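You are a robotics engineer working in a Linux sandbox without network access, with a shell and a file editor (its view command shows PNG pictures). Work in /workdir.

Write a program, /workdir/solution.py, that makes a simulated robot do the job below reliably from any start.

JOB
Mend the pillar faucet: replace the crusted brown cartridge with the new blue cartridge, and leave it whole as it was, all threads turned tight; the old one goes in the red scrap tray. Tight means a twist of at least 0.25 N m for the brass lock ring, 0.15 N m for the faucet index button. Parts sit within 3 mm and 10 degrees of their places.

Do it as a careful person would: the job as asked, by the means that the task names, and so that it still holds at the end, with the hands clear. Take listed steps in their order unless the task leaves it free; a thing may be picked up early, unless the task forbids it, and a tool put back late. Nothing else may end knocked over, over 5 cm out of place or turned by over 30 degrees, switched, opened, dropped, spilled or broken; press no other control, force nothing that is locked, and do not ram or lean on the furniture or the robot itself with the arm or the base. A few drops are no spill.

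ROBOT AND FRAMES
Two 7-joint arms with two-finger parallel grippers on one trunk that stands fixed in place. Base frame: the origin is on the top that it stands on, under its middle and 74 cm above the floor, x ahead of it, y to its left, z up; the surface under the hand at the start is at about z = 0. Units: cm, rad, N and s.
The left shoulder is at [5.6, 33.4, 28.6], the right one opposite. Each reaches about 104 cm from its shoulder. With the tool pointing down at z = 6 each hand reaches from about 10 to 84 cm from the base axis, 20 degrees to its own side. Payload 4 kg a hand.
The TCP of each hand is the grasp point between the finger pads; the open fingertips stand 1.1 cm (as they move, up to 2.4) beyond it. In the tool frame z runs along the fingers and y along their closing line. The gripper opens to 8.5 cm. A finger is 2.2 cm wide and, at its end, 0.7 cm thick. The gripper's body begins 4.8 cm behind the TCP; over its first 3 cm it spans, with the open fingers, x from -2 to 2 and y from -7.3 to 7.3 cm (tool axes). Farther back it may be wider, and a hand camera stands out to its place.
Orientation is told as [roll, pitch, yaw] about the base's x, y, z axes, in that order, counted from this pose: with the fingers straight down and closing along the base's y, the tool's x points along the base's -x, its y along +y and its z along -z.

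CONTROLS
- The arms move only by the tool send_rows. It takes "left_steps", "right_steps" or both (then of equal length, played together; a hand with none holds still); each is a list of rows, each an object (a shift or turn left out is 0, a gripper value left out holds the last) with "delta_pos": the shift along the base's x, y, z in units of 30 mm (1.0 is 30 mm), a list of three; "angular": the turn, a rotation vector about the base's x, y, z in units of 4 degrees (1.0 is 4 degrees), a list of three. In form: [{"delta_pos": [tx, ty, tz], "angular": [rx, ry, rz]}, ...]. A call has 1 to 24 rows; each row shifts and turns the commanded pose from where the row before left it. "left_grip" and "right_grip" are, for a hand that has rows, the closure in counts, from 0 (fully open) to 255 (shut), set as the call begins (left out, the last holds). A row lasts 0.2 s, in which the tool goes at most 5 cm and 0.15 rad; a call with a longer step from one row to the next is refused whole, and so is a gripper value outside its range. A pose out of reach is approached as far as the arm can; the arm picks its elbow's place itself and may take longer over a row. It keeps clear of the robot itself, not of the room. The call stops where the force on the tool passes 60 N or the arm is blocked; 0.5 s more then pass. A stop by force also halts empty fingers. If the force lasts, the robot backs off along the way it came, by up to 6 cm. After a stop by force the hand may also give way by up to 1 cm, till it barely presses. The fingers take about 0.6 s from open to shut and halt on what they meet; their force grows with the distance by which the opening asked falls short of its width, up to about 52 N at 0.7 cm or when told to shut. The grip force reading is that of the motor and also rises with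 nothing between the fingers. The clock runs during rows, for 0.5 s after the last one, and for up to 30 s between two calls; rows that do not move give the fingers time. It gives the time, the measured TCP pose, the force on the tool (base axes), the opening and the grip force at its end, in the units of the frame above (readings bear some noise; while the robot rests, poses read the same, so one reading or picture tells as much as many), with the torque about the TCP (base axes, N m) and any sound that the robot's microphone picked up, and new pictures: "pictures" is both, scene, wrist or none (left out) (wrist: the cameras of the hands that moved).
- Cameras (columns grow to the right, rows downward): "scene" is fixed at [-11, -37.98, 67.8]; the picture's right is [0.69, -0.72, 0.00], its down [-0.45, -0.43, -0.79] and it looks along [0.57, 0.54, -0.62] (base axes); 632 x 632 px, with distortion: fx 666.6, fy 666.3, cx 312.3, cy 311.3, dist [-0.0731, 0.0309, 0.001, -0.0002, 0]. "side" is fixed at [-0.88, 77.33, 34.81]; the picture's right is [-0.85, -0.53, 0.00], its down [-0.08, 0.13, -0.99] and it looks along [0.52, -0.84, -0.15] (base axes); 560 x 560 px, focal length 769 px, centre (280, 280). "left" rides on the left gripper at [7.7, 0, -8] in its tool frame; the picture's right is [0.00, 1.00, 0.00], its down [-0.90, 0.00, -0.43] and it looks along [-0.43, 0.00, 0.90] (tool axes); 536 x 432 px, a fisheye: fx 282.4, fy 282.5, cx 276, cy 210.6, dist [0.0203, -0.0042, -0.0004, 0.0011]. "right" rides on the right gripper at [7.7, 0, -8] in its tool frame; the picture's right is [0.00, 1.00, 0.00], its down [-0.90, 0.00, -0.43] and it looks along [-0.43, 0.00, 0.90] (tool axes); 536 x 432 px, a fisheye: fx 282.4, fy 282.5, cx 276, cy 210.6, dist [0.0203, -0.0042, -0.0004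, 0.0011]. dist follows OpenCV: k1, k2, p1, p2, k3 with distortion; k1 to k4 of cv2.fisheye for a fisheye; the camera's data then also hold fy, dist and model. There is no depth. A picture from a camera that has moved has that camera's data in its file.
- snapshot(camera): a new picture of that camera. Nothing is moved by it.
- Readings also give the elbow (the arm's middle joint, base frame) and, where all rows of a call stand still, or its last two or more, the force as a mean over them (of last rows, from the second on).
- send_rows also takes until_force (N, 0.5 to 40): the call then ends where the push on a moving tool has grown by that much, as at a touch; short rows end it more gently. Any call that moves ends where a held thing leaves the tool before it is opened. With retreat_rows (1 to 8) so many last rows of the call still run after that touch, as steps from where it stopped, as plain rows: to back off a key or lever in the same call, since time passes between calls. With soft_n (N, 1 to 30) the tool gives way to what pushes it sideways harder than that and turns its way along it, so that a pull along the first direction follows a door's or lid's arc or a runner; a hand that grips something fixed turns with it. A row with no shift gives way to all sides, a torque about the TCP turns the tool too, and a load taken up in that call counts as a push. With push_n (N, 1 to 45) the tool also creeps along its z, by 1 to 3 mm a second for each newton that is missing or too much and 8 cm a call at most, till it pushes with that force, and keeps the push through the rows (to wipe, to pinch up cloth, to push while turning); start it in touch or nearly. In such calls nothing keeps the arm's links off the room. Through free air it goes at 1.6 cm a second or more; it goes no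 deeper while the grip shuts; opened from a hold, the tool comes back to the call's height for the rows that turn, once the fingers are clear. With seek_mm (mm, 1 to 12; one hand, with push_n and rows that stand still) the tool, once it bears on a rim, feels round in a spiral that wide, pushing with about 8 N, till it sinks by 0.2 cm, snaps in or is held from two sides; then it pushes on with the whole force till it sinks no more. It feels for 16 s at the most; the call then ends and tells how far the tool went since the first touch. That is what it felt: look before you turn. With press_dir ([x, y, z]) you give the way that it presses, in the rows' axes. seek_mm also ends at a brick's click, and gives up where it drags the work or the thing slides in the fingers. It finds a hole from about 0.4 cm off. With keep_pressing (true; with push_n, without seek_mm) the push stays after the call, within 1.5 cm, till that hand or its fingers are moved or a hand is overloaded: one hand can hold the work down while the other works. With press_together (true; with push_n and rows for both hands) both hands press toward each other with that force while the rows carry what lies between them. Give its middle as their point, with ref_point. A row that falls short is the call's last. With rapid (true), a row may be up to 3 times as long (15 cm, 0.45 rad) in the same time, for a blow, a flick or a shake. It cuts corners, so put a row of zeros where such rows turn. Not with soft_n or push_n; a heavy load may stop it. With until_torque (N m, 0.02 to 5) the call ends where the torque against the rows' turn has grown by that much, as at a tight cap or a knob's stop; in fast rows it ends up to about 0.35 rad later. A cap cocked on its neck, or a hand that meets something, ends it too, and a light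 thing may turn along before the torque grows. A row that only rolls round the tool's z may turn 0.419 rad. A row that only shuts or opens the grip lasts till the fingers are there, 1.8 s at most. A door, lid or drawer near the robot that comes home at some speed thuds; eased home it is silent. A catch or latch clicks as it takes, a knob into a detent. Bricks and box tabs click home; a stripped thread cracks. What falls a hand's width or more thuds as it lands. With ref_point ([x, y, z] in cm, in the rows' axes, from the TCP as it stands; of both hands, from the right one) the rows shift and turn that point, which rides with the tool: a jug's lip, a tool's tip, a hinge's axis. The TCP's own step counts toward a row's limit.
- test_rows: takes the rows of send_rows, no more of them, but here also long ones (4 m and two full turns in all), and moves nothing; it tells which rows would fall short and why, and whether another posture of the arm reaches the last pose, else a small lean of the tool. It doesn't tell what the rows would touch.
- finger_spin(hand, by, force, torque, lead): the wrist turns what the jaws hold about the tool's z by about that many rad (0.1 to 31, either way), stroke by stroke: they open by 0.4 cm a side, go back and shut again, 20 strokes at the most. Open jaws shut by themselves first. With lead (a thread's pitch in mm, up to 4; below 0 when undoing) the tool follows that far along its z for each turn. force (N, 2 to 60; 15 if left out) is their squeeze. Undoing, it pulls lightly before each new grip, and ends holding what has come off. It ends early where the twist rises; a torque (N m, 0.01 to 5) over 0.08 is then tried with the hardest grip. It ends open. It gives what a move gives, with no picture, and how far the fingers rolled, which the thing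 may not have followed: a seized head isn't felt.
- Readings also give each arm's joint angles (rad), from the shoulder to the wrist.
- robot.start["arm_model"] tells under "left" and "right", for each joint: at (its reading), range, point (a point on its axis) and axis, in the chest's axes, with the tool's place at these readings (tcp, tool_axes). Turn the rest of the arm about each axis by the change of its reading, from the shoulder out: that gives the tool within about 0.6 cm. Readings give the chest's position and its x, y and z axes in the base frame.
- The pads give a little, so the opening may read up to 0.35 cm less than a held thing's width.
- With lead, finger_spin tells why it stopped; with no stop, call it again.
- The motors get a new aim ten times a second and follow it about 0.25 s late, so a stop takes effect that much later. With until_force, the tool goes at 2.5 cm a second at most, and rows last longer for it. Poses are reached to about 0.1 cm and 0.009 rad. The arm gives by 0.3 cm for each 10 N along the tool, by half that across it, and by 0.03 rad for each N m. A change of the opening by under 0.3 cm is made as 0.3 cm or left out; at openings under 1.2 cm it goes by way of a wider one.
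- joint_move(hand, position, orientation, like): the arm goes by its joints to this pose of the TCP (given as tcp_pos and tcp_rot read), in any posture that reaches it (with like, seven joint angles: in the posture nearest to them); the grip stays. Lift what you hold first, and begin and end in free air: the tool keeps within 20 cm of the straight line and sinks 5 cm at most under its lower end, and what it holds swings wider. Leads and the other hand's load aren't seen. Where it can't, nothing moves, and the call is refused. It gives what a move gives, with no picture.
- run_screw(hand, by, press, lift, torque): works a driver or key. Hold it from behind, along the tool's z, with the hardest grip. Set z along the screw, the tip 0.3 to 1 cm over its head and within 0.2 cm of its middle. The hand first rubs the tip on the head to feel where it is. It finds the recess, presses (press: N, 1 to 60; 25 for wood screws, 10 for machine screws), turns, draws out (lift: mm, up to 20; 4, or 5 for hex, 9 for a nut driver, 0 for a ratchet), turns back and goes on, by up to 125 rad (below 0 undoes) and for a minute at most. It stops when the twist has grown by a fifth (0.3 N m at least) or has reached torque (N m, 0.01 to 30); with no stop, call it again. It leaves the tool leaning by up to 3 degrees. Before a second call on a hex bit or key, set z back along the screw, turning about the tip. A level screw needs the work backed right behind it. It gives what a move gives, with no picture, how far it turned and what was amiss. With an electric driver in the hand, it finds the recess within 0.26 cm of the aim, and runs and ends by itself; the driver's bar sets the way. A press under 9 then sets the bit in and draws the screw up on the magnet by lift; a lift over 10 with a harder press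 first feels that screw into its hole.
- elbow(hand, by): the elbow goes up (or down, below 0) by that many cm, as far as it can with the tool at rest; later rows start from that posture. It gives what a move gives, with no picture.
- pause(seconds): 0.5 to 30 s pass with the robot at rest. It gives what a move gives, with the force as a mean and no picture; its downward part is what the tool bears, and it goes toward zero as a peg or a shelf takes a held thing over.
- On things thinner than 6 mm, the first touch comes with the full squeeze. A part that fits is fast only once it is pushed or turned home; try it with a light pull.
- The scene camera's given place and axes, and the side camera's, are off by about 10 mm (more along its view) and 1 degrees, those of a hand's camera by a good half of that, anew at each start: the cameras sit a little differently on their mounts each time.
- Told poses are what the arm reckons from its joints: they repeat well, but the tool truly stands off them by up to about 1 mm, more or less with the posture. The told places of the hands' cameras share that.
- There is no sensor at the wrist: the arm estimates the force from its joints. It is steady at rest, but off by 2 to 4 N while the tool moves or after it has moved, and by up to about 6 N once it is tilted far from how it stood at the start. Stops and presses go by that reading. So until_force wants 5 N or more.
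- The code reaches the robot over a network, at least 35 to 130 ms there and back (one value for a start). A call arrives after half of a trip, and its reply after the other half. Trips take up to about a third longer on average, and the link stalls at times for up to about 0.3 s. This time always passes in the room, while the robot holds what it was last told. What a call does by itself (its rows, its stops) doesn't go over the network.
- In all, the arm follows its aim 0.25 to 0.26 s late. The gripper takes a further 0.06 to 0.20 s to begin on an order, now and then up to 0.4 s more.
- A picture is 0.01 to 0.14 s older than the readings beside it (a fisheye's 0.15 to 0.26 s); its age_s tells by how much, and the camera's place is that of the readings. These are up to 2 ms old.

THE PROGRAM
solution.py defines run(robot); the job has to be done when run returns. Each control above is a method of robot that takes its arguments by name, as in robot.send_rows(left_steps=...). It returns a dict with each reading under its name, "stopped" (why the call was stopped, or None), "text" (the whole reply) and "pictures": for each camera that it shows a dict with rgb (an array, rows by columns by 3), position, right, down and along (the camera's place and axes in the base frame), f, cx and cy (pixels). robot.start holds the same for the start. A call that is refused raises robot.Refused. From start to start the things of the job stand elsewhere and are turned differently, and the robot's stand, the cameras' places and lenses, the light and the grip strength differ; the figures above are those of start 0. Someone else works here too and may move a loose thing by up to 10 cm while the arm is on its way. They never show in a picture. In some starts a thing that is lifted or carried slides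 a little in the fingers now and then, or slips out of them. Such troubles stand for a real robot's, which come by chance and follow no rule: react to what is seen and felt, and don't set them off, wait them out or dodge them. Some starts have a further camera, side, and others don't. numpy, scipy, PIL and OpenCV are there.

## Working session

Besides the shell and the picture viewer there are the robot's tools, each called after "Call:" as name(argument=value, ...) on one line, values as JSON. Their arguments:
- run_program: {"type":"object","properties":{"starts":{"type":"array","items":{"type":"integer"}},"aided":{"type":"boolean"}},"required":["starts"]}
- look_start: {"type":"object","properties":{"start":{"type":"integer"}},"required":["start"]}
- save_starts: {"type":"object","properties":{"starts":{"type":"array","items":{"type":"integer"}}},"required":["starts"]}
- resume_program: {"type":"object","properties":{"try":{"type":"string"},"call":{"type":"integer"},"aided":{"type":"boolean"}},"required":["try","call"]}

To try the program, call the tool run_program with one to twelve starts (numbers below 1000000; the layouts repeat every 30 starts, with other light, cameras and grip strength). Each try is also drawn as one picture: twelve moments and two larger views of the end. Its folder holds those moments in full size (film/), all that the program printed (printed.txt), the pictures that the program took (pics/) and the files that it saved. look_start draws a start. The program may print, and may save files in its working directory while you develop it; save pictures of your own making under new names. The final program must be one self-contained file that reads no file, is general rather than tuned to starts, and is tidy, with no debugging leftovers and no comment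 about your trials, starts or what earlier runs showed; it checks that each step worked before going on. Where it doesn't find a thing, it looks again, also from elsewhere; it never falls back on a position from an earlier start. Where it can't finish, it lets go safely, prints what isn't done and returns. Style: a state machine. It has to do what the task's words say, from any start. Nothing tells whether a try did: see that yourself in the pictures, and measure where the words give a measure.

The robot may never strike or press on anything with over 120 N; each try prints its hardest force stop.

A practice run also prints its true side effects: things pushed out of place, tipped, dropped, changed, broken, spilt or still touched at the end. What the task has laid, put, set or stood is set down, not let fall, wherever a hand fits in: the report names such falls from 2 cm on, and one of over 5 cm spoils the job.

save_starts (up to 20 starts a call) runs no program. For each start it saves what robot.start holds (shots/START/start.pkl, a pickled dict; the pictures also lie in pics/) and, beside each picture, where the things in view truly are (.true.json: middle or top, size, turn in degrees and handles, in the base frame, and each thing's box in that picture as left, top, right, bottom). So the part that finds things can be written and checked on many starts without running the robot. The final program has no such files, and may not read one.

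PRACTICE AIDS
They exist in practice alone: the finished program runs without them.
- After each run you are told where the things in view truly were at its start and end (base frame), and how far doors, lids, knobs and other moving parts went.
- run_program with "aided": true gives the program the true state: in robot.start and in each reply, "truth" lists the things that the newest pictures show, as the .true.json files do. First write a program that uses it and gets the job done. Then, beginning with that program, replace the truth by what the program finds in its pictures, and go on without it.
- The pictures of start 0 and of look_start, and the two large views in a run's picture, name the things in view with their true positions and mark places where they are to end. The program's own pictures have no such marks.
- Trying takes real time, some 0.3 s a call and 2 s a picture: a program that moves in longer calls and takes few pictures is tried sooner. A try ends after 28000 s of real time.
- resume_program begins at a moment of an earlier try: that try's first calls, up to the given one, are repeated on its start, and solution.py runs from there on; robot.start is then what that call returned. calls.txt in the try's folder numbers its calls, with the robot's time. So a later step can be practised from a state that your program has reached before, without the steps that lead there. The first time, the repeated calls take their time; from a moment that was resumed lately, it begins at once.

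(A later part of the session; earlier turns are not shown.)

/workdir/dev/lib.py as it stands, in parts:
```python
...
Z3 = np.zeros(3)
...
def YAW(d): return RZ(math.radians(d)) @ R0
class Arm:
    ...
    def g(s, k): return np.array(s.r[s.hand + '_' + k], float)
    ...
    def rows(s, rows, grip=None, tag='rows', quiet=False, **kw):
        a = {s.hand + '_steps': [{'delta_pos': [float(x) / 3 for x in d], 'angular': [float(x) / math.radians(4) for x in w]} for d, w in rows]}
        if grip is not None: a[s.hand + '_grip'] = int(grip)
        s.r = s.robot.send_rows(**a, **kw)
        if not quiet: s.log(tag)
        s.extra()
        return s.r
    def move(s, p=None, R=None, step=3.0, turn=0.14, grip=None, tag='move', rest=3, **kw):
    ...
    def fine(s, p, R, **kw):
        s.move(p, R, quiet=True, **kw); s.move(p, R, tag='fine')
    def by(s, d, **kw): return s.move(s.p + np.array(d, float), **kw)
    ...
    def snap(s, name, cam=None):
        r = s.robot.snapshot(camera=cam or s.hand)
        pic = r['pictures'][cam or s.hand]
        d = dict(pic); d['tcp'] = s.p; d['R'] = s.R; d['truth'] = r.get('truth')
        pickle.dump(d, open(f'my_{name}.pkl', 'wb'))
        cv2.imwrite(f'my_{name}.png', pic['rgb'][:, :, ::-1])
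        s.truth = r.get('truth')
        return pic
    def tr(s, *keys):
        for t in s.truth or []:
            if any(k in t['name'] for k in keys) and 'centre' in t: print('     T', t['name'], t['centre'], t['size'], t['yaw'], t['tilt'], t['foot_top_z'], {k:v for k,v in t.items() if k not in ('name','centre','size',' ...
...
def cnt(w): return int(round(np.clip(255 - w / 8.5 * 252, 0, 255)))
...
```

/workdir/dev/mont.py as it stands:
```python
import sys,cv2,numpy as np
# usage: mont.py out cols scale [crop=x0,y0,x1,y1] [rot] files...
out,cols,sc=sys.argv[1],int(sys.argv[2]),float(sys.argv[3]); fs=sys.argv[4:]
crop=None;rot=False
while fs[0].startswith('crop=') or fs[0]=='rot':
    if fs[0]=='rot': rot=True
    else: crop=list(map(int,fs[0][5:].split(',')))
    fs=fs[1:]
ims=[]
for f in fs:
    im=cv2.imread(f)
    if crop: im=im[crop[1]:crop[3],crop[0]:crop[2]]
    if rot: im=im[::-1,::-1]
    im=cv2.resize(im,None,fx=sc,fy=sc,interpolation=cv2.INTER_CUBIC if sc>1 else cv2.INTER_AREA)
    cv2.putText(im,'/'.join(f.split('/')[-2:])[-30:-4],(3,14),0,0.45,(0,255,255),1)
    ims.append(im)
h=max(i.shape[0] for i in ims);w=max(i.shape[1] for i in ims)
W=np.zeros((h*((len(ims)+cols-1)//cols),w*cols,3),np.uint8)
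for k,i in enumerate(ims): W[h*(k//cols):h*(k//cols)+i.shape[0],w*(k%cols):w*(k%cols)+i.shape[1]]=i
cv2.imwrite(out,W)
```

Call:
resume_program(try="runs/011_start0", call=173, aided=true)

```text
start 0: the program ran to its end; ended at 666 s after 34 calls; force stops 0; side effects: none; picture: runs/012_start0/film.png
truly, at the start (base frame, cm): pillar faucet on its stone block middle [38.1, 8.5, 5.4], turned -96.0 degrees; new blue cartridge middle [26.8, 4.0, 4.8], turned -163.0 degrees; cross handle middle [37.9, 6.5, 12.8], turned -96.0 degrees; faucet bell shroud middle [37.9, 6.5, 10.3], turned -96.0 degrees; faucet index button middle [37.9, 6.5, 14.4], turned -96.0 degrees; red scrap tray top [30.7, -9.4, 1.2], turned -90.0 degrees; faucet leaflet middle [61.1, 4.5, 13.3], turned -92.0 degrees; red scrap tray middle [30.7, -9.4, 2.0], turned -90.0 degrees; grey work board middle [34.2, 7.6, 0.4], turned -90.0 degrees; left sliding door middle [80.0, 7.0, 29.5], slid to 51.9 (shut 0.0, open 51.9)
truly, at the end (base frame, cm): pillar faucet on its stone block middle [37.9, 8.1, 5.4], turned -96.0 degrees; new blue cartridge middle [26.8, 4.0, 4.8], turned -163.0 degrees; cross handle middle [26.0, 29.0, 1.7], turned -96.0 degrees; brass lock ring middle [38.0, 21.5, 1.7], turned 166.0 degrees; faucet bell shroud middle [38.0, 29.1, 2.3], turned -97.0 degrees; faucet index button middle [25.9, 20.0, 1.5], turned -51.0 degrees; crusted brown cartridge middle [30.6, -9.5, 5.2], turned -95.0 degrees; red scrap tray top [30.7, -9.4, 1.2], turned -90.0 degrees; grey work board middle [34.2, 7.6, 0.4], turned -90.0 degrees; red scrap tray middle [30.7, -9.4, 2.0], turned -90.0 degrees; faucet leaflet middle [61.1, 4.5, 13.3], turned -92.0 degrees
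truly, parts that move: left sliding door slides from 0 (shut) to 519 (open) mm: 519 at the start, 519 to 519 on the way, 519 at the end
e now lies on the row's line as far along as the tool got
     | stopped in row 11 (right hand): the force on the tool changed by as much as was asked; the commanded pose now lies on the row's line, as far along as the tool got
[634.2] grip 136: p=[30.67 -9.44 7.34] rot=[-0.005 0.0 -0.105] F=[-1.3 0.3 0.6] T=[-0.07 -0.38 0.17] w=3.95 gf=0.1 j7=1.646 stop=None
[635.8] move: p=[30.68 -9.38 12.31] rot=[-0.005 0.0 -0.105] F=[-1.0 0.7 0.7] T=[-0.06 -0.18 -0.01] w=3.92 gf=0.0 j7=1.759 stop=None
     T crusted brown cartridge [30.6, -9.5, 5.2] [3.3, 3.0, 7.9] -95.0 0 [1.2, 9.1] 
[637.7] move: p=[30.7 -9.44 20.0] rot=[0.002 0.004 -0.105] F=[0.8 0.1 1.9] T=[0.07 -0.12 0.18] w=3.95 gf=0.0 j7=1.93 stop=None
[639.4] move: p=[37.82 6.13 19.99] rot=[-0.002 -0.003 -0.107] F=[-1.5 -1.4 1.3] T=[0.35 -0.32 0.24] w=3.92 gf=0.1 j7=1.756 stop=None
[641.6] move: p=[44.77 6.17 10.02] rot=[0.0 -0.005 -0.107] F=[0.6 0.1 2.8] T=[0.08 -0.01 0.21] w=3.92 gf=0.0 j7=1.815 stop=None
[643.2] move: p=[44.66 6.2 19.99] rot=[0.003 0.002 -0.096] F=[1.0 1.6 0.9] T=[-0.29 0.07 0.26] w=3.92 gf=0.1 j7=1.897 stop=None
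[645.2] move: p=[37.78 6.17 13.51] rot=[0.002 0.005 -0.107] F=[-0.1 0.5 3.2] T=[0.04 -0.2 0.18] w=3.95 gf=0.1 j7=1.712 stop=None
[646.5] move: p=[37.74 6.18 20.03] rot=[-0.004 -0.002 -0.106] F=[1.6 0.1 1.0] T=[0.02 0.2 0.14] w=3.95 gf=0.1 j7=1.758 stop=None
[647.9] move: p=[26.78 3.98 19.92] rot=[0.002 -0.007 0.297] F=[1.0 0.7 1.7] T=[-0.03 0.1 -0.04] w=3.95 gf=0.0 j7=1.911 stop=None
[649.6] move: p=[26.33 3.95 11.61] rot=[0.001 0.003 0.293] F=[0.8 0.4 2.5] T=[-0.04 0.25 0.01] w=3.95 gf=0.1 j7=1.796 stop=None
[651.3] move: p=[26.78 4.03 7.03] rot=[-0.002 0.005 0.302] F=[1.3 -0.5 1.7] T=[-0.03 0.12 0.16] w=3.95 gf=0.0 j7=1.749 stop=None
[652.8] move: p=[26.87 3.99 18.05] rot=[0.002 0.0 0.295] F=[-0.3 0.3 1.3] T=[0.08 0.0 0.15] w=3.95 gf=0.0 j7=1.89 stop=None
[655.7] move: p=[26.68 4.03 17.98] rot=[-0.001 -0.002 1.871] F=[1.7 0.8 3.1] T=[-0.12 0.3 0.17] w=3.95 gf=0.1 j7=3.061 stop=None
[657.7] move: p=[26.77 3.99 6.99] rot=[-0.002 -0.003 1.867] F=[0.7 0.1 2.4] T=[0.04 0.02 0.09] w=3.95 gf=0.1 j7=2.941 stop=None
[659.2] move: p=[26.88 4.0 18.04] rot=[-0.002 -0.003 1.867] F=[-0.1 0.9 1.5] T=[-0.05 -0.12 0.29] w=3.92 gf=0.1 j7=3.032 stop=None
[664.3] move: p=[26.86 4.01 18.04] rot=[0.0 0.0 -1.279] F=[0.0 1.0 1.0] T=[-0.18 0.09 0.07] w=3.95 gf=0.1 j7=0.396 stop=None
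[666.3] move: p=[26.82 4.0 6.93] rot=[0.003 0.0 -1.267] F=[0.3 0.0 2.4] T=[0.0 -0.13 0.09] w=3.92 gf=0.1 j7=0.258 stop=None
```

```bash
cd /workdir; r=$(ls -d runs/* | tail -1); echo $r; head -12 $r/printed.txt | cut -c1-200; tail -1 $r/calls.txt; python3 dev/mont.py v/a.png 4 2.3 crop=175,120,378,380 runs/011_start0/my_c0.png runs/011_start0/my_c1.png $r/my_c4.png $r/my_k0.png $r/my_k1.png $r/my_n1.png $r/my_n2.png $r/my_n3.png
```

```text
runs/012_start0
[619.2] rows: p=[37.83 6.16 14.57] rot=[0.0 -0.005 -0.105] F=[1.5 1.2 -10.6] T=[-0.07 0.23 0.23] w=2.06 gf=51.3 j7=1.723 stop=None
[620.5] rows: p=[37.85 6.26 15.94] rot=[0.004 -0.005 -0.105] F=[-1.1 -0.8 1.7] T=[-0.13 0.12 0.09] w=2.06 gf=51.6 j7=1.733 stop=None
[621.9] rows: p=[37.88 6.23 16.55] rot=[0.002 -0.005 -0.107] F=[-1.7 -0.4 0.1] T=[0.06 -0.25 0.16] w=2.06 gf=51.9 j7=1.738 stop=None
[623.3] rows: p=[37.86 6.2 17.33] rot=[0.002 -0.005 -0.107] F=[-2.1 1.1 0.9] T=[-0.21 -0.38 0.14] w=2.06 gf=51.6 j7=1.744 stop=None
[624.7] move: p=[37.84 6.2 20.34] rot=[0.002 -0.005 -0.105] F=[-0.5 0.1 1.2] T=[-0.09 -0.01 0.07] w=2.06 gf=51.4 j7=1.768 stop=None
     T pillar faucet on its stone block [37.9, 8.1, 5.4] [17.0, 12.4, 9.2] -96.0 0 [0.8, 10.0] 
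     T crusted brown cartridge [37.8, 6.2, 18.1] [3.3, 3.0, 7.9] -96.0 0 [14.2, 22.1] 
[627.2] move: p=[30.68 -9.34 19.94] rot=[0.002 0.004 -0.104] F=[1.3 2.1 1.4] T=[-0.29 0.36 0.12] w=2.06 gf=52.0 j7=1.936 stop=None
[629.5] move: p=[30.65 -9.45 7.91] rot=[-0.005 0.0 -0.105] F=[-0.9 1.4 0.5] T=[-0.26 -0.29 0.1] w=2.06 gf=52.2 j7=1.66 stop=None
[632.2] move: p=[30.67 -9.44 7.34] rot=[-0.005 0.0 -0.105] F=[-1.5 0.1 1.2] T=[-0.08 -0.37 0.17] w=2.06 gf=51.8 j7=1.646 stop=stopped in row 11 (right hand): the force on the tool changed by as much a
     | stopped in row 11 (right hand): the force on the tool changed by as much as was asked; the commanded pose now lies on the row's line, as far along as the tool got
[634.2] grip 136: p=[30.67 -9.44 7.34] rot=[-0.005 0.0 -0.105] F=[-1.3 0.3 0.6] T=[-0.07 -0.38 0.17] w=3.95 gf=0.1 j7=1.646 stop=None
207 666.4 s snapshot
```

View /workdir/v/a.png

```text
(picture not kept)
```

```bash
cd /workdir; cat >> dev/lib.py <<'E'
def roll(a, ang, dz=0.0, rate=0.41, rest=0, **kw):
    n = max(1, math.ceil(abs(ang) / rate))
    return a.rows([(np.array([0, 0, dz / n]), np.array([0, 0, ang / n]))] * n + [(Z3, Z3)] * rest, tag='roll %.2f' % ang, **kw)
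def shut(a, c): return a.rows([(Z3, Z3)], c, 'shut %d' % c)
E
cat > dev/e1.py <<'E'
def run(robot):
    a = Arm(robot, 'right'); b = Arm(robot, 'left')
    F = np.array([37.72, 6.15, 0]); N = np.array([26.8, 4.0, 0])
    R = YAW(-6)
    a.move([N[0], N[1], 8.35], YAW(-73)); shut(a, 255); a.snap('n4'); a.tr('blue')
    a.move([N[0], N[1], 20], YAW(-73), step=2, rest=0)
    a.fine([F[0], F[1], 18.2], R); a.snap('n5'); a.tr('blue', 'pillar')
    a.by([0,0,-3.8], step=0.2, until_force=6, rest=0); a.snap('n6s', 'side'); a.tr('blue', 'pillar')
    for i in range(6):
        a.rows([(np.array([0,0,-0.15]), Z3)] * 4 + [(Z3, Z3)] * 2)
        if a.g('contact_force')[2] > 28: break
    a.snap('n7'); a.tr('blue', 'pillar')
    shut(a, cnt(3)); a.move([F[0], F[1], 20], R, rest=0)
    P = np.array([38.0, 21.5])
    a.move([P[0], P[1], 20], R, grip=cnt(6), rest=0); a.move([P[0], P[1], 3.25], R)
    shut(a, 255); a.move([P[0], P[1], 19], R, rest=0)
    a.fine([F[0], F[1], 17.6], R); a.snap('r7'); a.tr('ring', 'pillar')
    a.fine([F[0], F[1], 14.6], R)
    a.by([0,0,-2.6], step=0.15, until_force=5, rest=0); a.snap('r8s', 'side'); a.tr('ring')
    shut(a, cnt(5.6)); a.snap('r9s', 'side'); a.tr('ring')
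    roll(a, 0.6)
    for i in range(2):
        shut(a, cnt(4.1))
        roll(a, -4.6, dz=-0.147, until_torque=0.3)
        shut(a, cnt(5.6)); a.snap(f'r9{i}s', 'side'); a.tr('ring', 'pillar')
        roll(a, 0.5 - (a.g('tcp_rot')[2] if a.g('tcp_rot')[2] < 0.8 else a.g('tcp_rot')[2] - 6.283))
E
cat dev/lib.py dev/e1.py > solution.py
```

```text
(no output)
```

Call:
resume_program(try="runs/012_start0", call=207, aided=true)

```text
start 0: the program ran to its end; ended at 736 s after 42 calls; force stops 0; side effects: none; picture: runs/013_start0/film.png
truly, at the start (base frame, cm): pillar faucet on its stone block middle [38.1, 8.5, 5.4], turned -96.0 degrees; new blue cartridge middle [26.8, 4.0, 4.8], turned -163.0 degrees; cross handle middle [37.9, 6.5, 12.8], turned -96.0 degrees; faucet bell shroud middle [37.9, 6.5, 10.3], turned -96.0 degrees; faucet index button middle [37.9, 6.5, 14.4], turned -96.0 degrees; red scrap tray top [30.7, -9.4, 1.2], turned -90.0 degrees; faucet leaflet middle [61.1, 4.5, 13.3], turned -92.0 degrees; red scrap tray middle [30.7, -9.4, 2.0], turned -90.0 degrees; grey work board middle [34.2, 7.6, 0.4], turned -90.0 degrees; left sliding door middle [80.0, 7.0, 29.5], slid to 51.9 (shut 0.0, open 51.9)
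truly, at the end (base frame, cm): pillar faucet on its stone block middle [37.9, 8.2, 5.4], turned -97.0 degrees; new blue cartridge middle [37.8, 6.2, 10.8], turned -96.0 degrees; cross handle middle [26.0, 29.0, 1.7], turned -96.0 degrees; brass lock ring middle [37.7, 6.2, 10.4], turned -5.0 degrees; faucet bell shroud middle [38.0, 29.1, 2.3], turned -97.0 degrees; faucet index button middle [25.9, 20.0, 1.5], turned -51.0 degrees; crusted brown cartridge middle [30.6, -9.4, 5.2], turned -95.0 degrees; red scrap tray top [30.7, -9.4, 1.2], turned -90.0 degrees; grey work board middle [34.2, 7.6, 0.4], turned -90.0 degrees; red scrap tray middle [30.7, -9.4, 2.0], turned -90.0 degrees; faucet leaflet middle [61.1, 4.5, 13.3], turned -92.0 degrees
truly, parts that move: left sliding door slides from 0 (shut) to 519 (open) mm: 519 at the start, 519 to 519 on the way, 519 at the end
ock ring [37.9, 6.1, 16.2] [4.5, 4.5, 1.8] 165.0 1 [15.3, 17.1] 
[706.1] fine: p=[37.69 6.19 14.58] rot=[-0.001 0.003 -0.105] F=[0.5 1.6 -0.1] T=[-0.33 -0.03 0.16] w=4.41 gf=51.8 j7=1.578 stop=None
[710.5] move: p=[37.74 6.15 12.11] rot=[-0.003 0.003 -0.105] F=[0.8 1.4 0.8] T=[-0.23 -0.15 0.08] w=4.3 gf=48.6 j7=1.548 stop=stopped in row 18 (right hand): the force on the tool changed by as much as was asked; the commanded pose now lies on the row's line as far along as the tool got
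     | stopped in row 18 (right hand): the force on the tool changed by as much as was asked; the commanded pose now lies on the row's line, as far along as the tool got
     T brass lock ring [37.7, 6.2, 10.7] [4.5, 4.5, 1.8] 160.0 0 [9.8, 11.6] 
[711.7] shut 89: p=[37.71 6.18 12.11] rot=[-0.003 0.003 -0.105] F=[0.0 1.6 1.8] T=[-0.21 -0.15 0.06] w=5.53 gf=0.1 j7=1.548 stop=None
     T brass lock ring [37.7, 6.2, 10.7] [4.5, 4.5, 1.8] 160.0 0 [9.8, 11.6] 
[713.0] roll 0.60: p=[37.72 6.19 12.14] rot=[0.002 0.005 0.499] F=[1.8 -0.2 1.1] T=[0.07 0.4 0.11] w=5.53 gf=0.1 j7=1.934 stop=None
[714.0] shut 133: p=[37.72 6.15 12.11] rot=[-0.002 -0.005 0.497] F=[0.9 1.0 2.1] T=[-0.1 0.25 0.11] w=4.38 gf=20.3 j7=1.923 stop=None
[719.4] roll -4.60: p=[37.7 6.17 11.98] rot=[-0.004 -0.002 2.178] F=[0.5 -1.8 3.1] T=[0.17 0.18 0.04] w=4.3 gf=18.1 j7=-1.141 stop=None
[720.4] shut 89: p=[37.7 6.18 11.98] rot=[-0.004 -0.002 2.187] F=[0.1 -0.2 2.8] T=[0.14 0.14 0.06] w=5.56 gf=0.2 j7=-1.136 stop=None
     T pillar faucet on its stone block [37.9, 8.1, 5.4] [17.0, 12.4, 9.2] -97.0 0 [0.8, 10.0] 
     T brass lock ring [37.7, 6.2, 10.5] [4.5, 4.5, 1.8] -100.0 0 [9.7, 11.4] 
[724.6] roll 4.60: p=[37.81 6.16 11.98] rot=[0.0 -0.002 0.503] F=[0.7 1.0 1.3] T=[-0.15 0.0 0.16] w=5.56 gf=0.0 j7=2.033 stop=None
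[725.6] shut 133: p=[37.69 6.14 11.97] rot=[-0.002 -0.002 0.492] F=[-0.8 -0.8 1.4] T=[-0.16 -0.04 0.11] w=4.41 gf=20.0 j7=2.023 stop=None
[730.4] roll -4.60: p=[37.73 6.14 11.83] rot=[-0.004 0.002 2.171] F=[0.6 -2.1 1.5] T=[-0.09 -0.12 0.11] w=4.41 gf=19.4 j7=-1.119 stop=None
[731.4] shut 89: p=[37.69 6.19 11.9] rot=[-0.004 0.002 2.178] F=[-0.4 1.1 2.2] T=[-0.12 -0.01 0.02] w=5.53 gf=0.1 j7=-1.115 stop=None
     T pillar faucet on its stone block [37.9, 8.2, 5.4] [17.0, 12.4, 9.2] -97.0 0 [0.8, 10.0] 
     T brass lock ring [37.7, 6.2, 10.4] [4.5, 4.5, 1.8] -5.0 0 [9.5, 11.3] 
[736.0] roll 4.61: p=[37.71 6.16 11.93] rot=[0.0 -0.002 0.503] F=[0.8 1.4 0.8] T=[0.0 0.11 0.12] w=5.53 gf=0.0 j7=2.03 stop=None
```

```bash
cd /workdir; r=$(ls -d runs/* | tail -1); echo $r; cat $r/printed.txt | grep -v '| stopped' | cut -c1-200 | head -34; tail -1 $r/calls.txt
```

```text
runs/013_start0
[667.8] move: p=[26.79 4.02 8.32] rot=[0.0 0.009 -1.276] F=[0.7 -1.0 0.2] T=[0.23 0.1 0.19] w=3.95 gf=0.0 j7=0.279 stop=None
[669.0] shut 255: p=[26.79 4.01 8.3] rot=[0.0 0.009 -1.276] F=[0.8 -1.0 0.2] T=[0.22 0.11 0.19] w=0.88 gf=51.8 j7=0.279 stop=None
     T new blue cartridge [26.8, 4.0, 4.7] [3.3, 3.0, 7.9] -163.0 0 [0.8, 8.7] 
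[670.8] move: p=[26.8 3.93 20.06] rot=[-0.003 -0.002 -1.278] F=[0.2 0.7 1.8] T=[-0.15 0.09 0.22] w=0.88 gf=51.8 j7=0.429 stop=None
[675.2] fine: p=[37.69 6.08 18.23] rot=[-0.003 -0.007 -0.103] F=[0.6 0.2 2.0] T=[-0.02 0.24 0.14] w=0.88 gf=51.4 j7=1.593 stop=None
     T pillar faucet on its stone block [37.9, 8.1, 5.4] [17.0, 12.4, 9.2] -96.0 0 [0.8, 10.0] 
     T new blue cartridge [37.8, 6.1, 14.7] [3.3, 3.0, 7.9] -96.0 1 [10.7, 18.6] 
[678.2] move: p=[37.65 6.1 16.63] rot=[-0.005 -0.007 -0.103] F=[-0.2 1.4 1.5] T=[-0.29 -0.07 0.09] w=0.88 gf=51.8 j7=1.578 stop=stopped in row 12 (right hand): the force on the tool changed by as much
     T pillar faucet on its stone block [37.9, 8.1, 5.4] [17.0, 12.4, 9.2] -96.0 0 [0.8, 10.0] 
     T new blue cartridge [37.7, 6.1, 13.1] [3.3, 3.0, 7.9] -96.0 1 [9.1, 17.0] 
[680.1] rows: p=[37.65 6.1 16.62] rot=[-0.003 -0.007 -0.103] F=[-2.3 -0.2 12.3] T=[-0.37 0.07 0.08] w=0.88 gf=51.8 j7=1.58 stop=None
[681.9] rows: p=[37.67 6.24 16.26] rot=[-0.004 -0.007 -0.101] F=[-2.8 -0.2 16.7] T=[-0.49 0.02 0.06] w=0.88 gf=51.3 j7=1.576 stop=None
[683.6] rows: p=[37.66 6.23 15.94] rot=[-0.002 -0.009 -0.103] F=[-2.9 -0.8 21.7] T=[-0.34 0.02 0.1] w=0.88 gf=51.6 j7=1.571 stop=None
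[685.4] rows: p=[37.7 6.22 15.42] rot=[-0.002 -0.009 -0.103] F=[-3.5 -1.7 22.6] T=[-0.31 0.07 0.18] w=0.88 gf=52.1 j7=1.566 stop=None
[687.2] rows: p=[37.71 6.23 14.78] rot=[-0.002 -0.009 -0.103] F=[-2.7 -1.2 22.3] T=[-0.43 0.33 0.17] w=0.88 gf=51.9 j7=1.56 stop=None
[689.0] rows: p=[37.72 6.22 14.32] rot=[0.0 -0.009 -0.103] F=[-2.9 -1.2 23.6] T=[-0.31 0.23 0.08] w=0.88 gf=51.4 j7=1.557 stop=None
     T pillar faucet on its stone block [38.0, 8.2, 5.4] [17.0, 12.4, 9.2] -96.0 0 [0.8, 10.0] 
     T new blue cartridge [37.8, 6.2, 10.7] [3.3, 3.0, 7.9] -96.0 0 [6.8, 14.7] 
[690.6] shut 166: p=[37.72 6.21 14.32] rot=[-0.002 -0.009 -0.103] F=[-0.2 1.9 0.9] T=[-0.24 -0.01 0.05] w=2.97 gf=0.0 j7=1.557 stop=None
[691.8] move: p=[37.72 6.08 18.75] rot=[-0.001 0.003 -0.103] F=[2.1 -1.1 1.0] T=[0.27 0.13 0.01] w=2.97 gf=0.1 j7=1.613 stop=None
[693.5] move: p=[37.99 21.5 19.92] rot=[-0.002 0.005 -0.112] F=[0.5 1.3 -0.3] T=[-0.13 -0.16 0.12] w=5.95 gf=0.1 j7=1.663 stop=None
[695.9] move: p=[37.79 21.8 3.57] rot=[-0.002 -0.005 -0.103] F=[-0.6 7.2 7.1] T=[-0.63 0.18 -0.11] w=5.95 gf=0.0 j7=1.56 stop=None
[697.6] shut 255: p=[38.02 21.5 3.26] rot=[0.0 -0.003 -0.103] F=[0.0 0.3 2.3] T=[0.16 -0.1 0.03] w=4.41 gf=51.0 j7=1.562 stop=None
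[699.4] move: p=[37.99 21.47 19.0] rot=[0.0 -0.002 -0.103] F=[0.5 1.9 -0.6] T=[-0.24 -0.04 -0.01] w=4.41 gf=51.6 j7=1.658 stop=None
[703.1] fine: p=[37.8 6.13 17.61] rot=[0.0 0.002 -0.103] F=[0.2 -0.3 1.2] T=[-0.07 0.07 -0.01] w=4.41 gf=51.8 j7=1.606 stop=None
     T pillar faucet on its stone block [38.0, 8.2, 5.4] [17.0, 12.4, 9.2] -96.0 0 [0.8, 10.0] 
     T brass lock ring [37.9, 6.1, 16.2] [4.5, 4.5, 1.8] 165.0 1 [15.3, 17.1] 
[706.1] fine: p=[37.69 6.19 14.58] rot=[-0.001 0.003 -0.105] F=[0.5 1.6 -0.1] T=[-0.33 -0.03 0.16] w=4.41 gf=51.8 j7=1.578 stop=None
[710.5] move: p=[37.74 6.15 12.11] rot=[-0.003 0.003 -0.105] F=[0.8 1.4 0.8] T=[-0.23 -0.15 0.08] w=4.3 gf=48.6 j7=1.548 stop=stopped in row 18 (right hand): the force on the tool changed by as much a
     T brass lock ring [37.7, 6.2, 10.7] [4.5, 4.5, 1.8] 160.0 0 [9.8, 11.6] 
[711.7] shut 89: p=[37.71 6.18 12.11] rot=[-0.003 0.003 -0.105] F=[0.0 1.6 1.8] T=[-0.21 -0.15 0.06] w=5.53 gf=0.1 j7=1.548 stop=None
     T brass lock ring [37.7, 6.2, 10.7] [4.5, 4.5, 1.8] 160.0 0 [9.8, 11.6] 
[713.0] roll 0.60: p=[37.72 6.19 12.14] rot=[0.002 0.005 0.499] F=[1.8 -0.2 1.1] T=[0.07 0.4 0.11] w=5.53 gf=0.1 j7=1.934 stop=None
[714.0] shut 133: p=[37.72 6.15 12.11] rot=[-0.002 -0.005 0.497] F=[0.9 1.0 2.1] T=[-0.1 0.25 0.11] w=4.38 gf=20.3 j7=1.923 stop=None
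249 736.0 s send_rows
```

```bash
cd /workdir; cat > dev/e1.py <<'E'
def yawof(a):
    y = a.g('tcp_rot')[2]
    return y if y < 0.9 else y - 2 * math.pi
def run(robot):
    a = Arm(robot, 'right'); b = Arm(robot, 'left')
    for i in range(2):
        shut(a, cnt(4.1)); print(a.g('elbow'), a.g('joint angles'))
        roll(a, -4.6, dz=-0.147, until_torque=0.3); print(a.g('elbow'), a.g('joint angles'))
        if i == 0: a.snap('sw', 'scene')
        shut(a, cnt(5.6))
        roll(a, 0.5 - yawof(a))
    a.move([37.72, 6.17, 11.5]); a.snap('r9s', 'side'); a.tr('ring', 'pillar')
    shut(a, 255)
    roll(a, -4.0, dz=-0.12, until_torque=0.25)
    shut(a, cnt(5.6)); roll(a, 0.5 - yawof(a)); a.snap('r9s', 'side'); a.tr('ring', 'pillar')
    shut(a, 255)
    roll(a, -3.8, dz=-0.1, until_torque=0.25, rate=0.16); a.snap('r9s', 'side'); a.tr('ring', 'pillar')
    for i in range(10):
        roll(a, -0.07, rest=2)
        if i % 3 == 0: a.snap('r9s', 'side'); a.tr('ring', 'pillar')
E
cat dev/lib.py dev/e1.py > solution.py
```

```text
(no output)
```

Call:
resume_program(try="runs/013_start0", call=249, aided=true)

```text
start 0: the program ran to its end; ended at 791 s after 33 calls; force stops 0; side effects: tp ring is still touched; picture: runs/014_start0/film.png
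truly, at the start (base frame, cm): pillar faucet on its stone block middle [38.1, 8.5, 5.4], turned -96.0 degrees; new blue cartridge middle [26.8, 4.0, 4.8], turned -163.0 degrees; cross handle middle [37.9, 6.5, 12.8], turned -96.0 degrees; faucet bell shroud middle [37.9, 6.5, 10.3], turned -96.0 degrees; faucet index button middle [37.9, 6.5, 14.4], turned -96.0 degrees; red scrap tray top [30.7, -9.4, 1.2], turned -90.0 degrees; faucet leaflet middle [61.1, 4.5, 13.3], turned -92.0 degrees; red scrap tray middle [30.7, -9.4, 2.0], turned -90.0 degrees; grey work board middle [34.2, 7.6, 0.4], turned -90.0 degrees; left sliding door middle [80.0, 7.0, 29.5], slid to 51.9 (shut 0.0, open 51.9)
truly, at the end (base frame, cm): pillar faucet on its stone block middle [37.9, 8.2, 5.4], turned -97.0 degrees; new blue cartridge middle [37.7, 6.2, 10.7], turned -96.0 degrees; cross handle middle [26.0, 29.0, 1.7], turned -96.0 degrees; brass lock ring middle [37.7, 6.2, 9.9], turned 146.0 degrees; faucet bell shroud middle [38.0, 29.1, 2.3], turned -97.0 degrees; faucet index button middle [25.9, 20.0, 1.5], turned -51.0 degrees; crusted brown cartridge middle [30.6, -9.4, 5.2], turned -95.0 degrees; red scrap tray top [30.6, -9.4, 1.2], turned -90.0 degrees; grey work board middle [34.2, 7.6, 0.4], turned -90.0 degrees; red scrap tray middle [30.6, -9.4, 2.0], turned -90.0 degrees; faucet leaflet middle [61.1, 4.5, 13.3], turned -92.0 degrees
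truly, parts that move: left sliding door slides from 0 (shut) to 519 (open) mm: 519 at the start, 519 to 519 on the way, 519 at the end
 0.34 -0.11] w=4.38 gf=49.4 j7=-0.482 stop=stopped in row 20 (right hand): the torque grew by the amount asked; the commanded pose is now the measured one
     | stopped in row 20 (right hand): the torque grew by the amount asked; the commanded pose is now the measured one
     T pillar faucet on its stone block [37.9, 8.1, 5.4] [17.0, 12.4, 9.2] -97.0 0 [0.8, 10.0] 
     T brass lock ring [37.7, 6.2, 9.9] [4.5, 4.5, 1.8] 152.0 0 [9.0, 10.8] 
[779.2] roll -0.07: p=[37.71 6.15 11.29] rot=[0.0 0.003 -2.448] F=[1.7 -0.5 2.0] T=[-0.51 0.2 0.62] w=4.41 gf=49.0 j7=-0.518 stop=None
     T pillar faucet on its stone block [37.9, 8.1, 5.4] [17.0, 12.4, 9.2] -97.0 0 [0.8, 10.0] 
     T brass lock ring [37.7, 6.2, 9.9] [4.5, 4.5, 1.8] 149.0 0 [9.0, 10.8] 
[780.5] roll -0.07: p=[37.72 6.15 11.28] rot=[0.0 0.003 -2.52] F=[1.6 0.3 1.3] T=[-0.09 0.32 0.72] w=4.44 gf=50.8 j7=-0.579 stop=None
[781.6] roll -0.07: p=[37.72 6.16 11.27] rot=[0.0 0.004 -2.597] F=[0.7 2.4 1.2] T=[-0.66 0.07 0.75] w=4.44 gf=51.5 j7=-0.642 stop=None
[782.9] roll -0.07: p=[37.7 6.15 11.26] rot=[-0.002 0.004 -2.671] F=[0.3 0.7 1.5] T=[-0.55 0.0 0.33] w=4.44 gf=51.5 j7=-0.702 stop=None
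     T pillar faucet on its stone block [37.9, 8.1, 5.4] [17.0, 12.4, 9.2] -97.0 0 [0.8, 10.0] 
     T brass lock ring [37.7, 6.2, 9.9] [4.5, 4.5, 1.8] 149.0 0 [9.0, 10.8] 
[784.1] roll -0.07: p=[37.71 6.15 11.26] rot=[-0.002 0.005 -2.745] F=[-0.4 0.0 3.0] T=[-0.25 -0.12 0.43] w=4.44 gf=50.6 j7=-0.764 stop=None
[785.3] roll -0.07: p=[37.7 6.15 11.26] rot=[-0.002 0.005 -2.825] F=[0.2 0.5 2.2] T=[-0.06 0.15 0.19] w=4.38 gf=48.8 j7=-0.829 stop=None
[786.5] roll -0.07: p=[37.7 6.15 11.26] rot=[-0.002 0.005 -2.883] F=[0.8 -0.5 1.5] T=[-0.02 0.04 0.16] w=4.3 gf=46.8 j7=-0.878 stop=None
     T pillar faucet on its stone block [37.9, 8.1, 5.4] [17.0, 12.4, 9.2] -97.0 0 [0.8, 10.0] 
     T brass lock ring [37.7, 6.2, 9.9] [4.5, 4.5, 1.8] 149.0 0 [9.0, 10.8] 
[787.8] roll -0.07: p=[37.69 6.15 11.25] rot=[0.0 0.005 -2.934] F=[-1.0 -3.1 3.5] T=[-0.26 0.29 1.0] w=4.3 gf=46.0 j7=-0.918 stop=None
[789.7] roll -0.07: p=[37.71 6.16 11.26] rot=[0.002 0.003 -3.009] F=[1.2 0.0 2.1] T=[0.38 0.17 0.97] w=4.38 gf=48.4 j7=-0.981 stop=None
[790.9] roll -0.07: p=[37.7 6.16 11.26] rot=[0.002 0.002 -3.081] F=[0.1 -2.1 3.1] T=[0.26 0.06 0.85] w=4.41 gf=51.0 j7=-1.037 stop=None
     T pillar faucet on its stone block [37.9, 8.2, 5.4] [17.0, 12.4, 9.2] -97.0 0 [0.8, 10.0] 
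     T brass lock ring [37.7, 6.2, 9.9] [4.5, 4.5, 1.8] 146.0 0 [9.0, 10.8]
```

```bash
cd /workdir; r=$(ls -d runs/* | tail -1); echo $r; cat $r/printed.txt | grep -v '| stopped' | cut -c1-230 | head -28; tail -1 $r/calls.txt
```

```text
runs/014_start0
[736.9] shut 133: p=[37.71 6.15 11.92] rot=[-0.002 -0.002 0.503] F=[0.8 1.2 0.7] T=[-0.04 0.12 0.16] w=4.44 gf=19.8 j7=2.03 stop=None
[ 39.3  -23.7   52.49] [ 0.3    0.979 -1.157  1.552  0.935  1.244  2.03 ]
[741.7] roll -4.60: p=[37.71 6.15 11.75] rot=[-0.005 0.0 2.187] F=[0.0 -2.2 2.1] T=[0.14 -0.07 0.2] w=4.44 gf=20.1 j7=-1.103 stop=None
[ 8.3   1.21 53.  ] [ 1.532  0.937  1.206  1.613 -0.918  1.25  -1.103]
[743.0] shut 89: p=[37.7 6.19 11.76] rot=[-0.005 -0.002 2.185] F=[0.0 -0.3 2.2] T=[0.13 -0.06 0.17] w=5.6 gf=0.0 j7=-1.107 stop=None
[747.1] roll 4.60: p=[37.77 6.23 11.85] rot=[0.0 -0.005 0.501] F=[0.0 0.9 1.1] T=[-0.07 -0.12 0.13] w=5.6 gf=0.1 j7=2.025 stop=None
[748.1] shut 133: p=[37.68 6.15 11.77] rot=[-0.002 -0.003 0.501] F=[0.0 1.2 0.9] T=[-0.07 -0.21 0.18] w=4.44 gf=20.6 j7=2.023 stop=None
[ 39.39 -23.7   52.5 ] [ 0.298  0.981 -1.159  1.557  0.941  1.239  2.023]
[752.2] roll -4.60: p=[37.73 6.13 11.62] rot=[-0.004 0.0 2.178] F=[-0.5 -1.2 1.6] T=[-0.15 -0.06 0.11] w=4.44 gf=20.4 j7=-1.112 stop=None
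[ 8.29  1.29 52.91] [ 1.532  0.941  1.204  1.613 -0.918  1.248 -1.112]
[753.2] shut 89: p=[37.7 6.23 11.65] rot=[-0.005 0.0 2.187] F=[-0.6 0.8 1.4] T=[-0.1 -0.1 0.16] w=5.6 gf=0.0 j7=-1.108 stop=None
[757.2] roll 4.60: p=[37.78 6.2 11.67] rot=[0.0 -0.001 0.503] F=[0.4 -0.3 0.5] T=[-0.02 0.21 0.21] w=5.6 gf=0.0 j7=2.014 stop=None
[758.6] move: p=[37.68 6.14 11.53] rot=[-0.002 0.0 0.497] F=[0.0 0.2 1.8] T=[-0.05 0.18 0.24] w=5.6 gf=0.1 j7=2.005 stop=None
     T pillar faucet on its stone block [37.9, 8.2, 5.4] [17.0, 12.4, 9.2] -97.0 0 [0.8, 10.0] 
     T brass lock ring [37.7, 6.2, 10.1] [4.5, 4.5, 1.8] -171.0 0 [9.2, 11.0] 
[760.2] shut 255: p=[37.68 6.13 11.54] rot=[-0.002 0.0 0.496] F=[-0.2 0.3 1.7] T=[-0.12 0.11 0.19] w=4.38 gf=51.7 j7=2.005 stop=None
[764.9] roll -4.00: p=[37.73 6.15 11.39] rot=[-0.003 0.0 2.775] F=[3.8 -0.9 1.5] T=[-0.14 0.52 0.12] w=4.3 gf=48.4 j7=-0.525 stop=None
[766.1] shut 89: p=[37.68 6.18 11.39] rot=[-0.005 0.0 2.784] F=[1.7 1.4 0.7] T=[-0.26 0.27 0.23] w=5.53 gf=0.1 j7=-0.52 stop=None
[769.6] roll 4.00: p=[37.7 6.17 11.41] rot=[0.002 0.0 0.501] F=[1.0 0.4 2.0] T=[0.09 0.15 0.07] w=5.53 gf=0.0 j7=2.009 stop=None
     T pillar faucet on its stone block [37.9, 8.2, 5.4] [17.0, 12.4, 9.2] -97.0 0 [0.8, 10.0] 
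     T brass lock ring [37.7, 6.2, 10.0] [4.5, 4.5, 1.8] -37.0 0 [9.1, 10.8] 
[771.4] shut 255: p=[37.7 6.15 11.38] rot=[-0.002 0.0 0.497] F=[0.9 -0.8 2.7] T=[0.36 0.23 0.06] w=4.44 gf=51.1 j7=2.004 stop=None
[777.9] roll -3.80: p=[37.71 6.15 11.29] rot=[0.0 0.002 -2.402] F=[1.7 0.2 1.4] T=[-0.15 0.34 -0.11] w=4.38 gf=49.4 j7=-0.482 stop=stopped in row 20 (right hand): the torque grew by the amount asked; the commanded pose is now the 
     T pillar faucet on its stone block [37.9, 8.1, 5.4] [17.0, 12.4, 9.2] -97.0 0 [0.8, 10.0] 
     T brass lock ring [37.7, 6.2, 9.9] [4.5, 4.5, 1.8] 152.0 0 [9.0, 10.8] 
[779.2] roll -0.07: p=[37.71 6.15 11.29] rot=[0.0 0.003 -2.448] F=[1.7 -0.5 2.0] T=[-0.51 0.2 0.62] w=4.41 gf=49.0 j7=-0.518 stop=None
     T pillar faucet on its stone block [37.9, 8.1, 5.4] [17.0, 12.4, 9.2] -97.0 0 [0.8, 10.0] 
     T brass lock ring [37.7, 6.2, 9.9] [4.5, 4.5, 1.8] 149.0 0 [9.0, 10.8] 
282 791.0 s snapshot
```

```bash
cd /workdir; cat > dev/e1.py <<'E'
def yawof(a):
    y = a.g('tcp_rot')[2]
    return y if y < 0.9 else y - 2 * math.pi
def run(robot):
    a = Arm(robot, 'right'); b = Arm(robot, 'left')
    F = np.array([37.72, 6.17, 0]); R = YAW(-7)
    shut(a, cnt(6.5)); roll(a, -0.12 - yawof(a), dz=0)
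    a.move([F[0], F[1], 19], R, rest=0)
    a.move([38.0, 29.1, 19], R, rest=0); a.move([38.0, 29.1, 7], R, rest=0); a.move([38.0, 29.1, 3.15], R); shut(a, 255)
    a.move([38.0, 29.1, 19], R, rest=0)
    a.fine([F[0], F[1], 17.6], R); a.snap('s7'); a.tr('shroud', 'pillar')
    a.fine([F[0], F[1], 14.6], R)
    a.by([0,0,-3.5], step=0.15, until_force=5, rest=0); a.snap('s8s', 'side'); a.tr('shroud')
    for i in range(8):
        a.rows([(np.array([0,0,-0.2]), Z3)] + [(Z3, Z3)] * 2)
        if a.g('contact_force')[2] > 30: break
    a.snap('s9'); a.tr('shroud', 'pillar')
    shut(a, cnt(6.5)); a.move([F[0], F[1], 19], R, rest=0)
    R = YAW(39)
    a.move([26.0, 29.0, 19], R, rest=0); a.move([26.0, 29.0, 7], R, rest=0); a.move([26.0, 29.0, 3.3], R); shut(a, 255)
    a.move([26.0, 29.0, 19], R, rest=0)
    a.fine([F[0], F[1], 17.8], R); a.snap('h7'); a.tr('handle', 'pillar', 'shroud')
    a.by([0,0,-3.6], step=0.15, until_force=5, rest=0); a.snap('h8s', 'side'); a.tr('handle')
    shut(a, cnt(6.5)); a.move([F[0], F[1], 19], R, rest=0)
    R = YAW(30)
    a.move([25.9, 20.0, 19], R, rest=0, grip=cnt(4.2)); a.move([25.9, 20.0, 7], R, rest=0); a.move([25.9, 20.0, 3.4], R); shut(a, 255)
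    a.move([25.9, 20.0, 19], R, rest=0)
    a.fine([F[0], F[1], 17.9], R); a.snap('b7'); a.tr('button', 'pillar', 'handle')
    a.by([0,0,-1.6], step=0.1, until_force=5, rest=0); a.snap('b8s', 'side'); a.tr('button')
    for i in range(5):
        shut(a, cnt(2.2))
        roll(a, -4.6, dz=-0.11, until_torque=0.2)
        shut(a, cnt(3.6)); a.snap(f'b9{i}s', 'side'); a.tr('button')
        roll(a, 0.5 - yawof(a))
E
cat dev/lib.py dev/e1.py > solution.py
```

```text
(no output)
```

Call:
resume_program(try="runs/014_start0", call=282, aided=true)

```text
start 0: the program ran to its end; ended at 913 s after 73 calls; force stops 0; side effects: none; picture: runs/015_start0/film.png
truly, at the start (base frame, cm): pillar faucet on its stone block middle [38.1, 8.5, 5.4], turned -96.0 degrees; new blue cartridge middle [26.8, 4.0, 4.8], turned -163.0 degrees; cross handle middle [37.9, 6.5, 12.8], turned -96.0 degrees; faucet bell shroud middle [37.9, 6.5, 10.3], turned -96.0 degrees; faucet index button middle [37.9, 6.5, 14.4], turned -96.0 degrees; red scrap tray top [30.7, -9.4, 1.2], turned -90.0 degrees; faucet leaflet middle [61.1, 4.5, 13.3], turned -92.0 degrees; red scrap tray middle [30.7, -9.4, 2.0], turned -90.0 degrees; grey work board middle [34.2, 7.6, 0.4], turned -90.0 degrees; left sliding door middle [80.0, 7.0, 29.5], slid to 51.9 (shut 0.0, open 51.9)
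truly, at the end (base frame, cm): pillar faucet on its stone block middle [37.9, 8.2, 5.4], turned -97.0 degrees; new blue cartridge middle [37.8, 6.2, 10.7], turned -96.0 degrees; cross handle middle [37.7, 6.2, 12.9], turned -96.0 degrees; brass lock ring middle [37.7, 6.2, 9.9], turned 146.0 degrees; faucet bell shroud middle [37.7, 6.2, 10.4], turned -97.0 degrees; faucet index button middle [37.7, 6.2, 14.6], turned 54.0 degrees; crusted brown cartridge middle [30.6, -9.4, 5.2], turned -95.0 degrees; red scrap tray top [30.7, -9.4, 1.2], turned -90.0 degrees; grey work board middle [34.2, 7.6, 0.4], turned -90.0 degrees; red scrap tray middle [30.7, -9.4, 2.0], turned -90.0 degrees; faucet leaflet middle [61.1, 4.5, 13.3], turned -92.0 degrees
truly, parts that move: left sliding door slides from 0 (shut) to 519 (open) mm: 519 at the start, 519 to 519 on the way, 519 at the end
dex button [37.7, 6.2, 14.9] [2.6, 2.6, 1.4] -68.0 0 [14.2, 15.6] 
[885.1] roll 4.60: p=[37.78 6.26 16.78] rot=[0.002 -0.004 0.513] F=[0.5 0.8 2.1] T=[-0.1 0.01 0.01] w=3.57 gf=0.1 j7=2.025 stop=None
[886.1] shut 190: p=[37.71 6.19 16.74] rot=[0.0 -0.002 0.513] F=[1.0 0.2 1.5] T=[-0.18 0.12 0.09] w=2.55 gf=19.5 j7=2.023 stop=None
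[888.6] roll -4.60: p=[37.71 6.19 16.65] rot=[-0.005 0.0 -1.543] F=[0.9 -0.6 1.2] T=[-0.1 0.26 0.14] w=2.55 gf=19.5 j7=0.838 stop=stopped in row 6 (right hand): the torque grew by the amount asked; the commanded pose is now the measured one
     | stopped in row 6 (right hand): the torque grew by the amount asked; the commanded pose is now the measured one
[889.7] shut 148: p=[37.71 6.19 16.65] rot=[-0.005 0.0 -1.543] F=[0.4 0.4 0.9] T=[-0.08 0.29 0.15] w=3.6 gf=0.1 j7=0.838 stop=None
     T faucet index button [37.7, 6.2, 14.8] [2.6, 2.6, 1.4] 171.0 0 [14.1, 15.5] 
[891.9] roll 2.04: p=[37.74 6.18 16.62] rot=[-0.005 0.007 0.508] F=[-0.6 0.9 2.5] T=[-0.1 0.06 0.18] w=3.6 gf=0.1 j7=2.054 stop=None
[892.9] shut 190: p=[37.72 6.19 16.63] rot=[-0.005 0.007 0.508] F=[-0.7 0.9 2.6] T=[-0.09 0.07 0.18] w=2.55 gf=24.5 j7=2.053 stop=None
[897.8] roll -4.60: p=[37.72 6.12 16.5] rot=[-0.007 0.0 2.187] F=[1.2 -1.3 2.8] T=[-0.03 0.17 0.06] w=2.55 gf=23.2 j7=-1.159 stop=None
[898.8] shut 148: p=[37.69 6.17 16.52] rot=[-0.007 0.0 2.187] F=[0.5 -0.7 2.8] T=[0.15 0.19 0.03] w=3.57 gf=0.1 j7=-1.161 stop=None
     T faucet index button [37.7, 6.2, 14.7] [2.6, 2.6, 1.4] -86.0 0 [14.0, 15.4] 
[903.2] roll 4.60: p=[37.79 6.17 16.5] rot=[-0.007 0.0 0.501] F=[0.6 1.1 1.4] T=[-0.17 -0.14 0.12] w=3.57 gf=0.1 j7=1.995 stop=None
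[904.1] shut 190: p=[37.71 6.19 16.52] rot=[-0.007 0.0 0.503] F=[0.6 0.6 1.5] T=[-0.19 -0.1 0.15] w=2.55 gf=20.2 j7=1.995 stop=None
[908.6] roll -4.60: p=[37.73 6.15 16.42] rot=[-0.009 0.002 2.943] F=[0.7 0.8 0.6] T=[-0.12 0.2 0.19] w=2.55 gf=19.9 j7=-0.672 stop=stopped in row 11 (right hand): the torque grew by the amount asked; the commanded pose is now the measured one
     | stopped in row 11 (right hand): the torque grew by the amount asked; the commanded pose is now the measured one
[909.6] shut 148: p=[37.73 6.15 16.41] rot=[-0.009 0.002 2.943] F=[0.5 0.6 0.7] T=[-0.11 0.23 0.18] w=3.57 gf=0.0 j7=-0.672 stop=None
     T faucet index button [37.7, 6.2, 14.6] [2.6, 2.6, 1.4] 54.0 0 [13.9, 15.3] 
[913.4] roll 3.84: p=[37.78 6.14 16.45] rot=[-0.01 -0.002 0.503] F=[0.7 -0.3 1.8] T=[0.04 0.23 -0.03] w=3.57 gf=0.1 j7=2.018 stop=None
```

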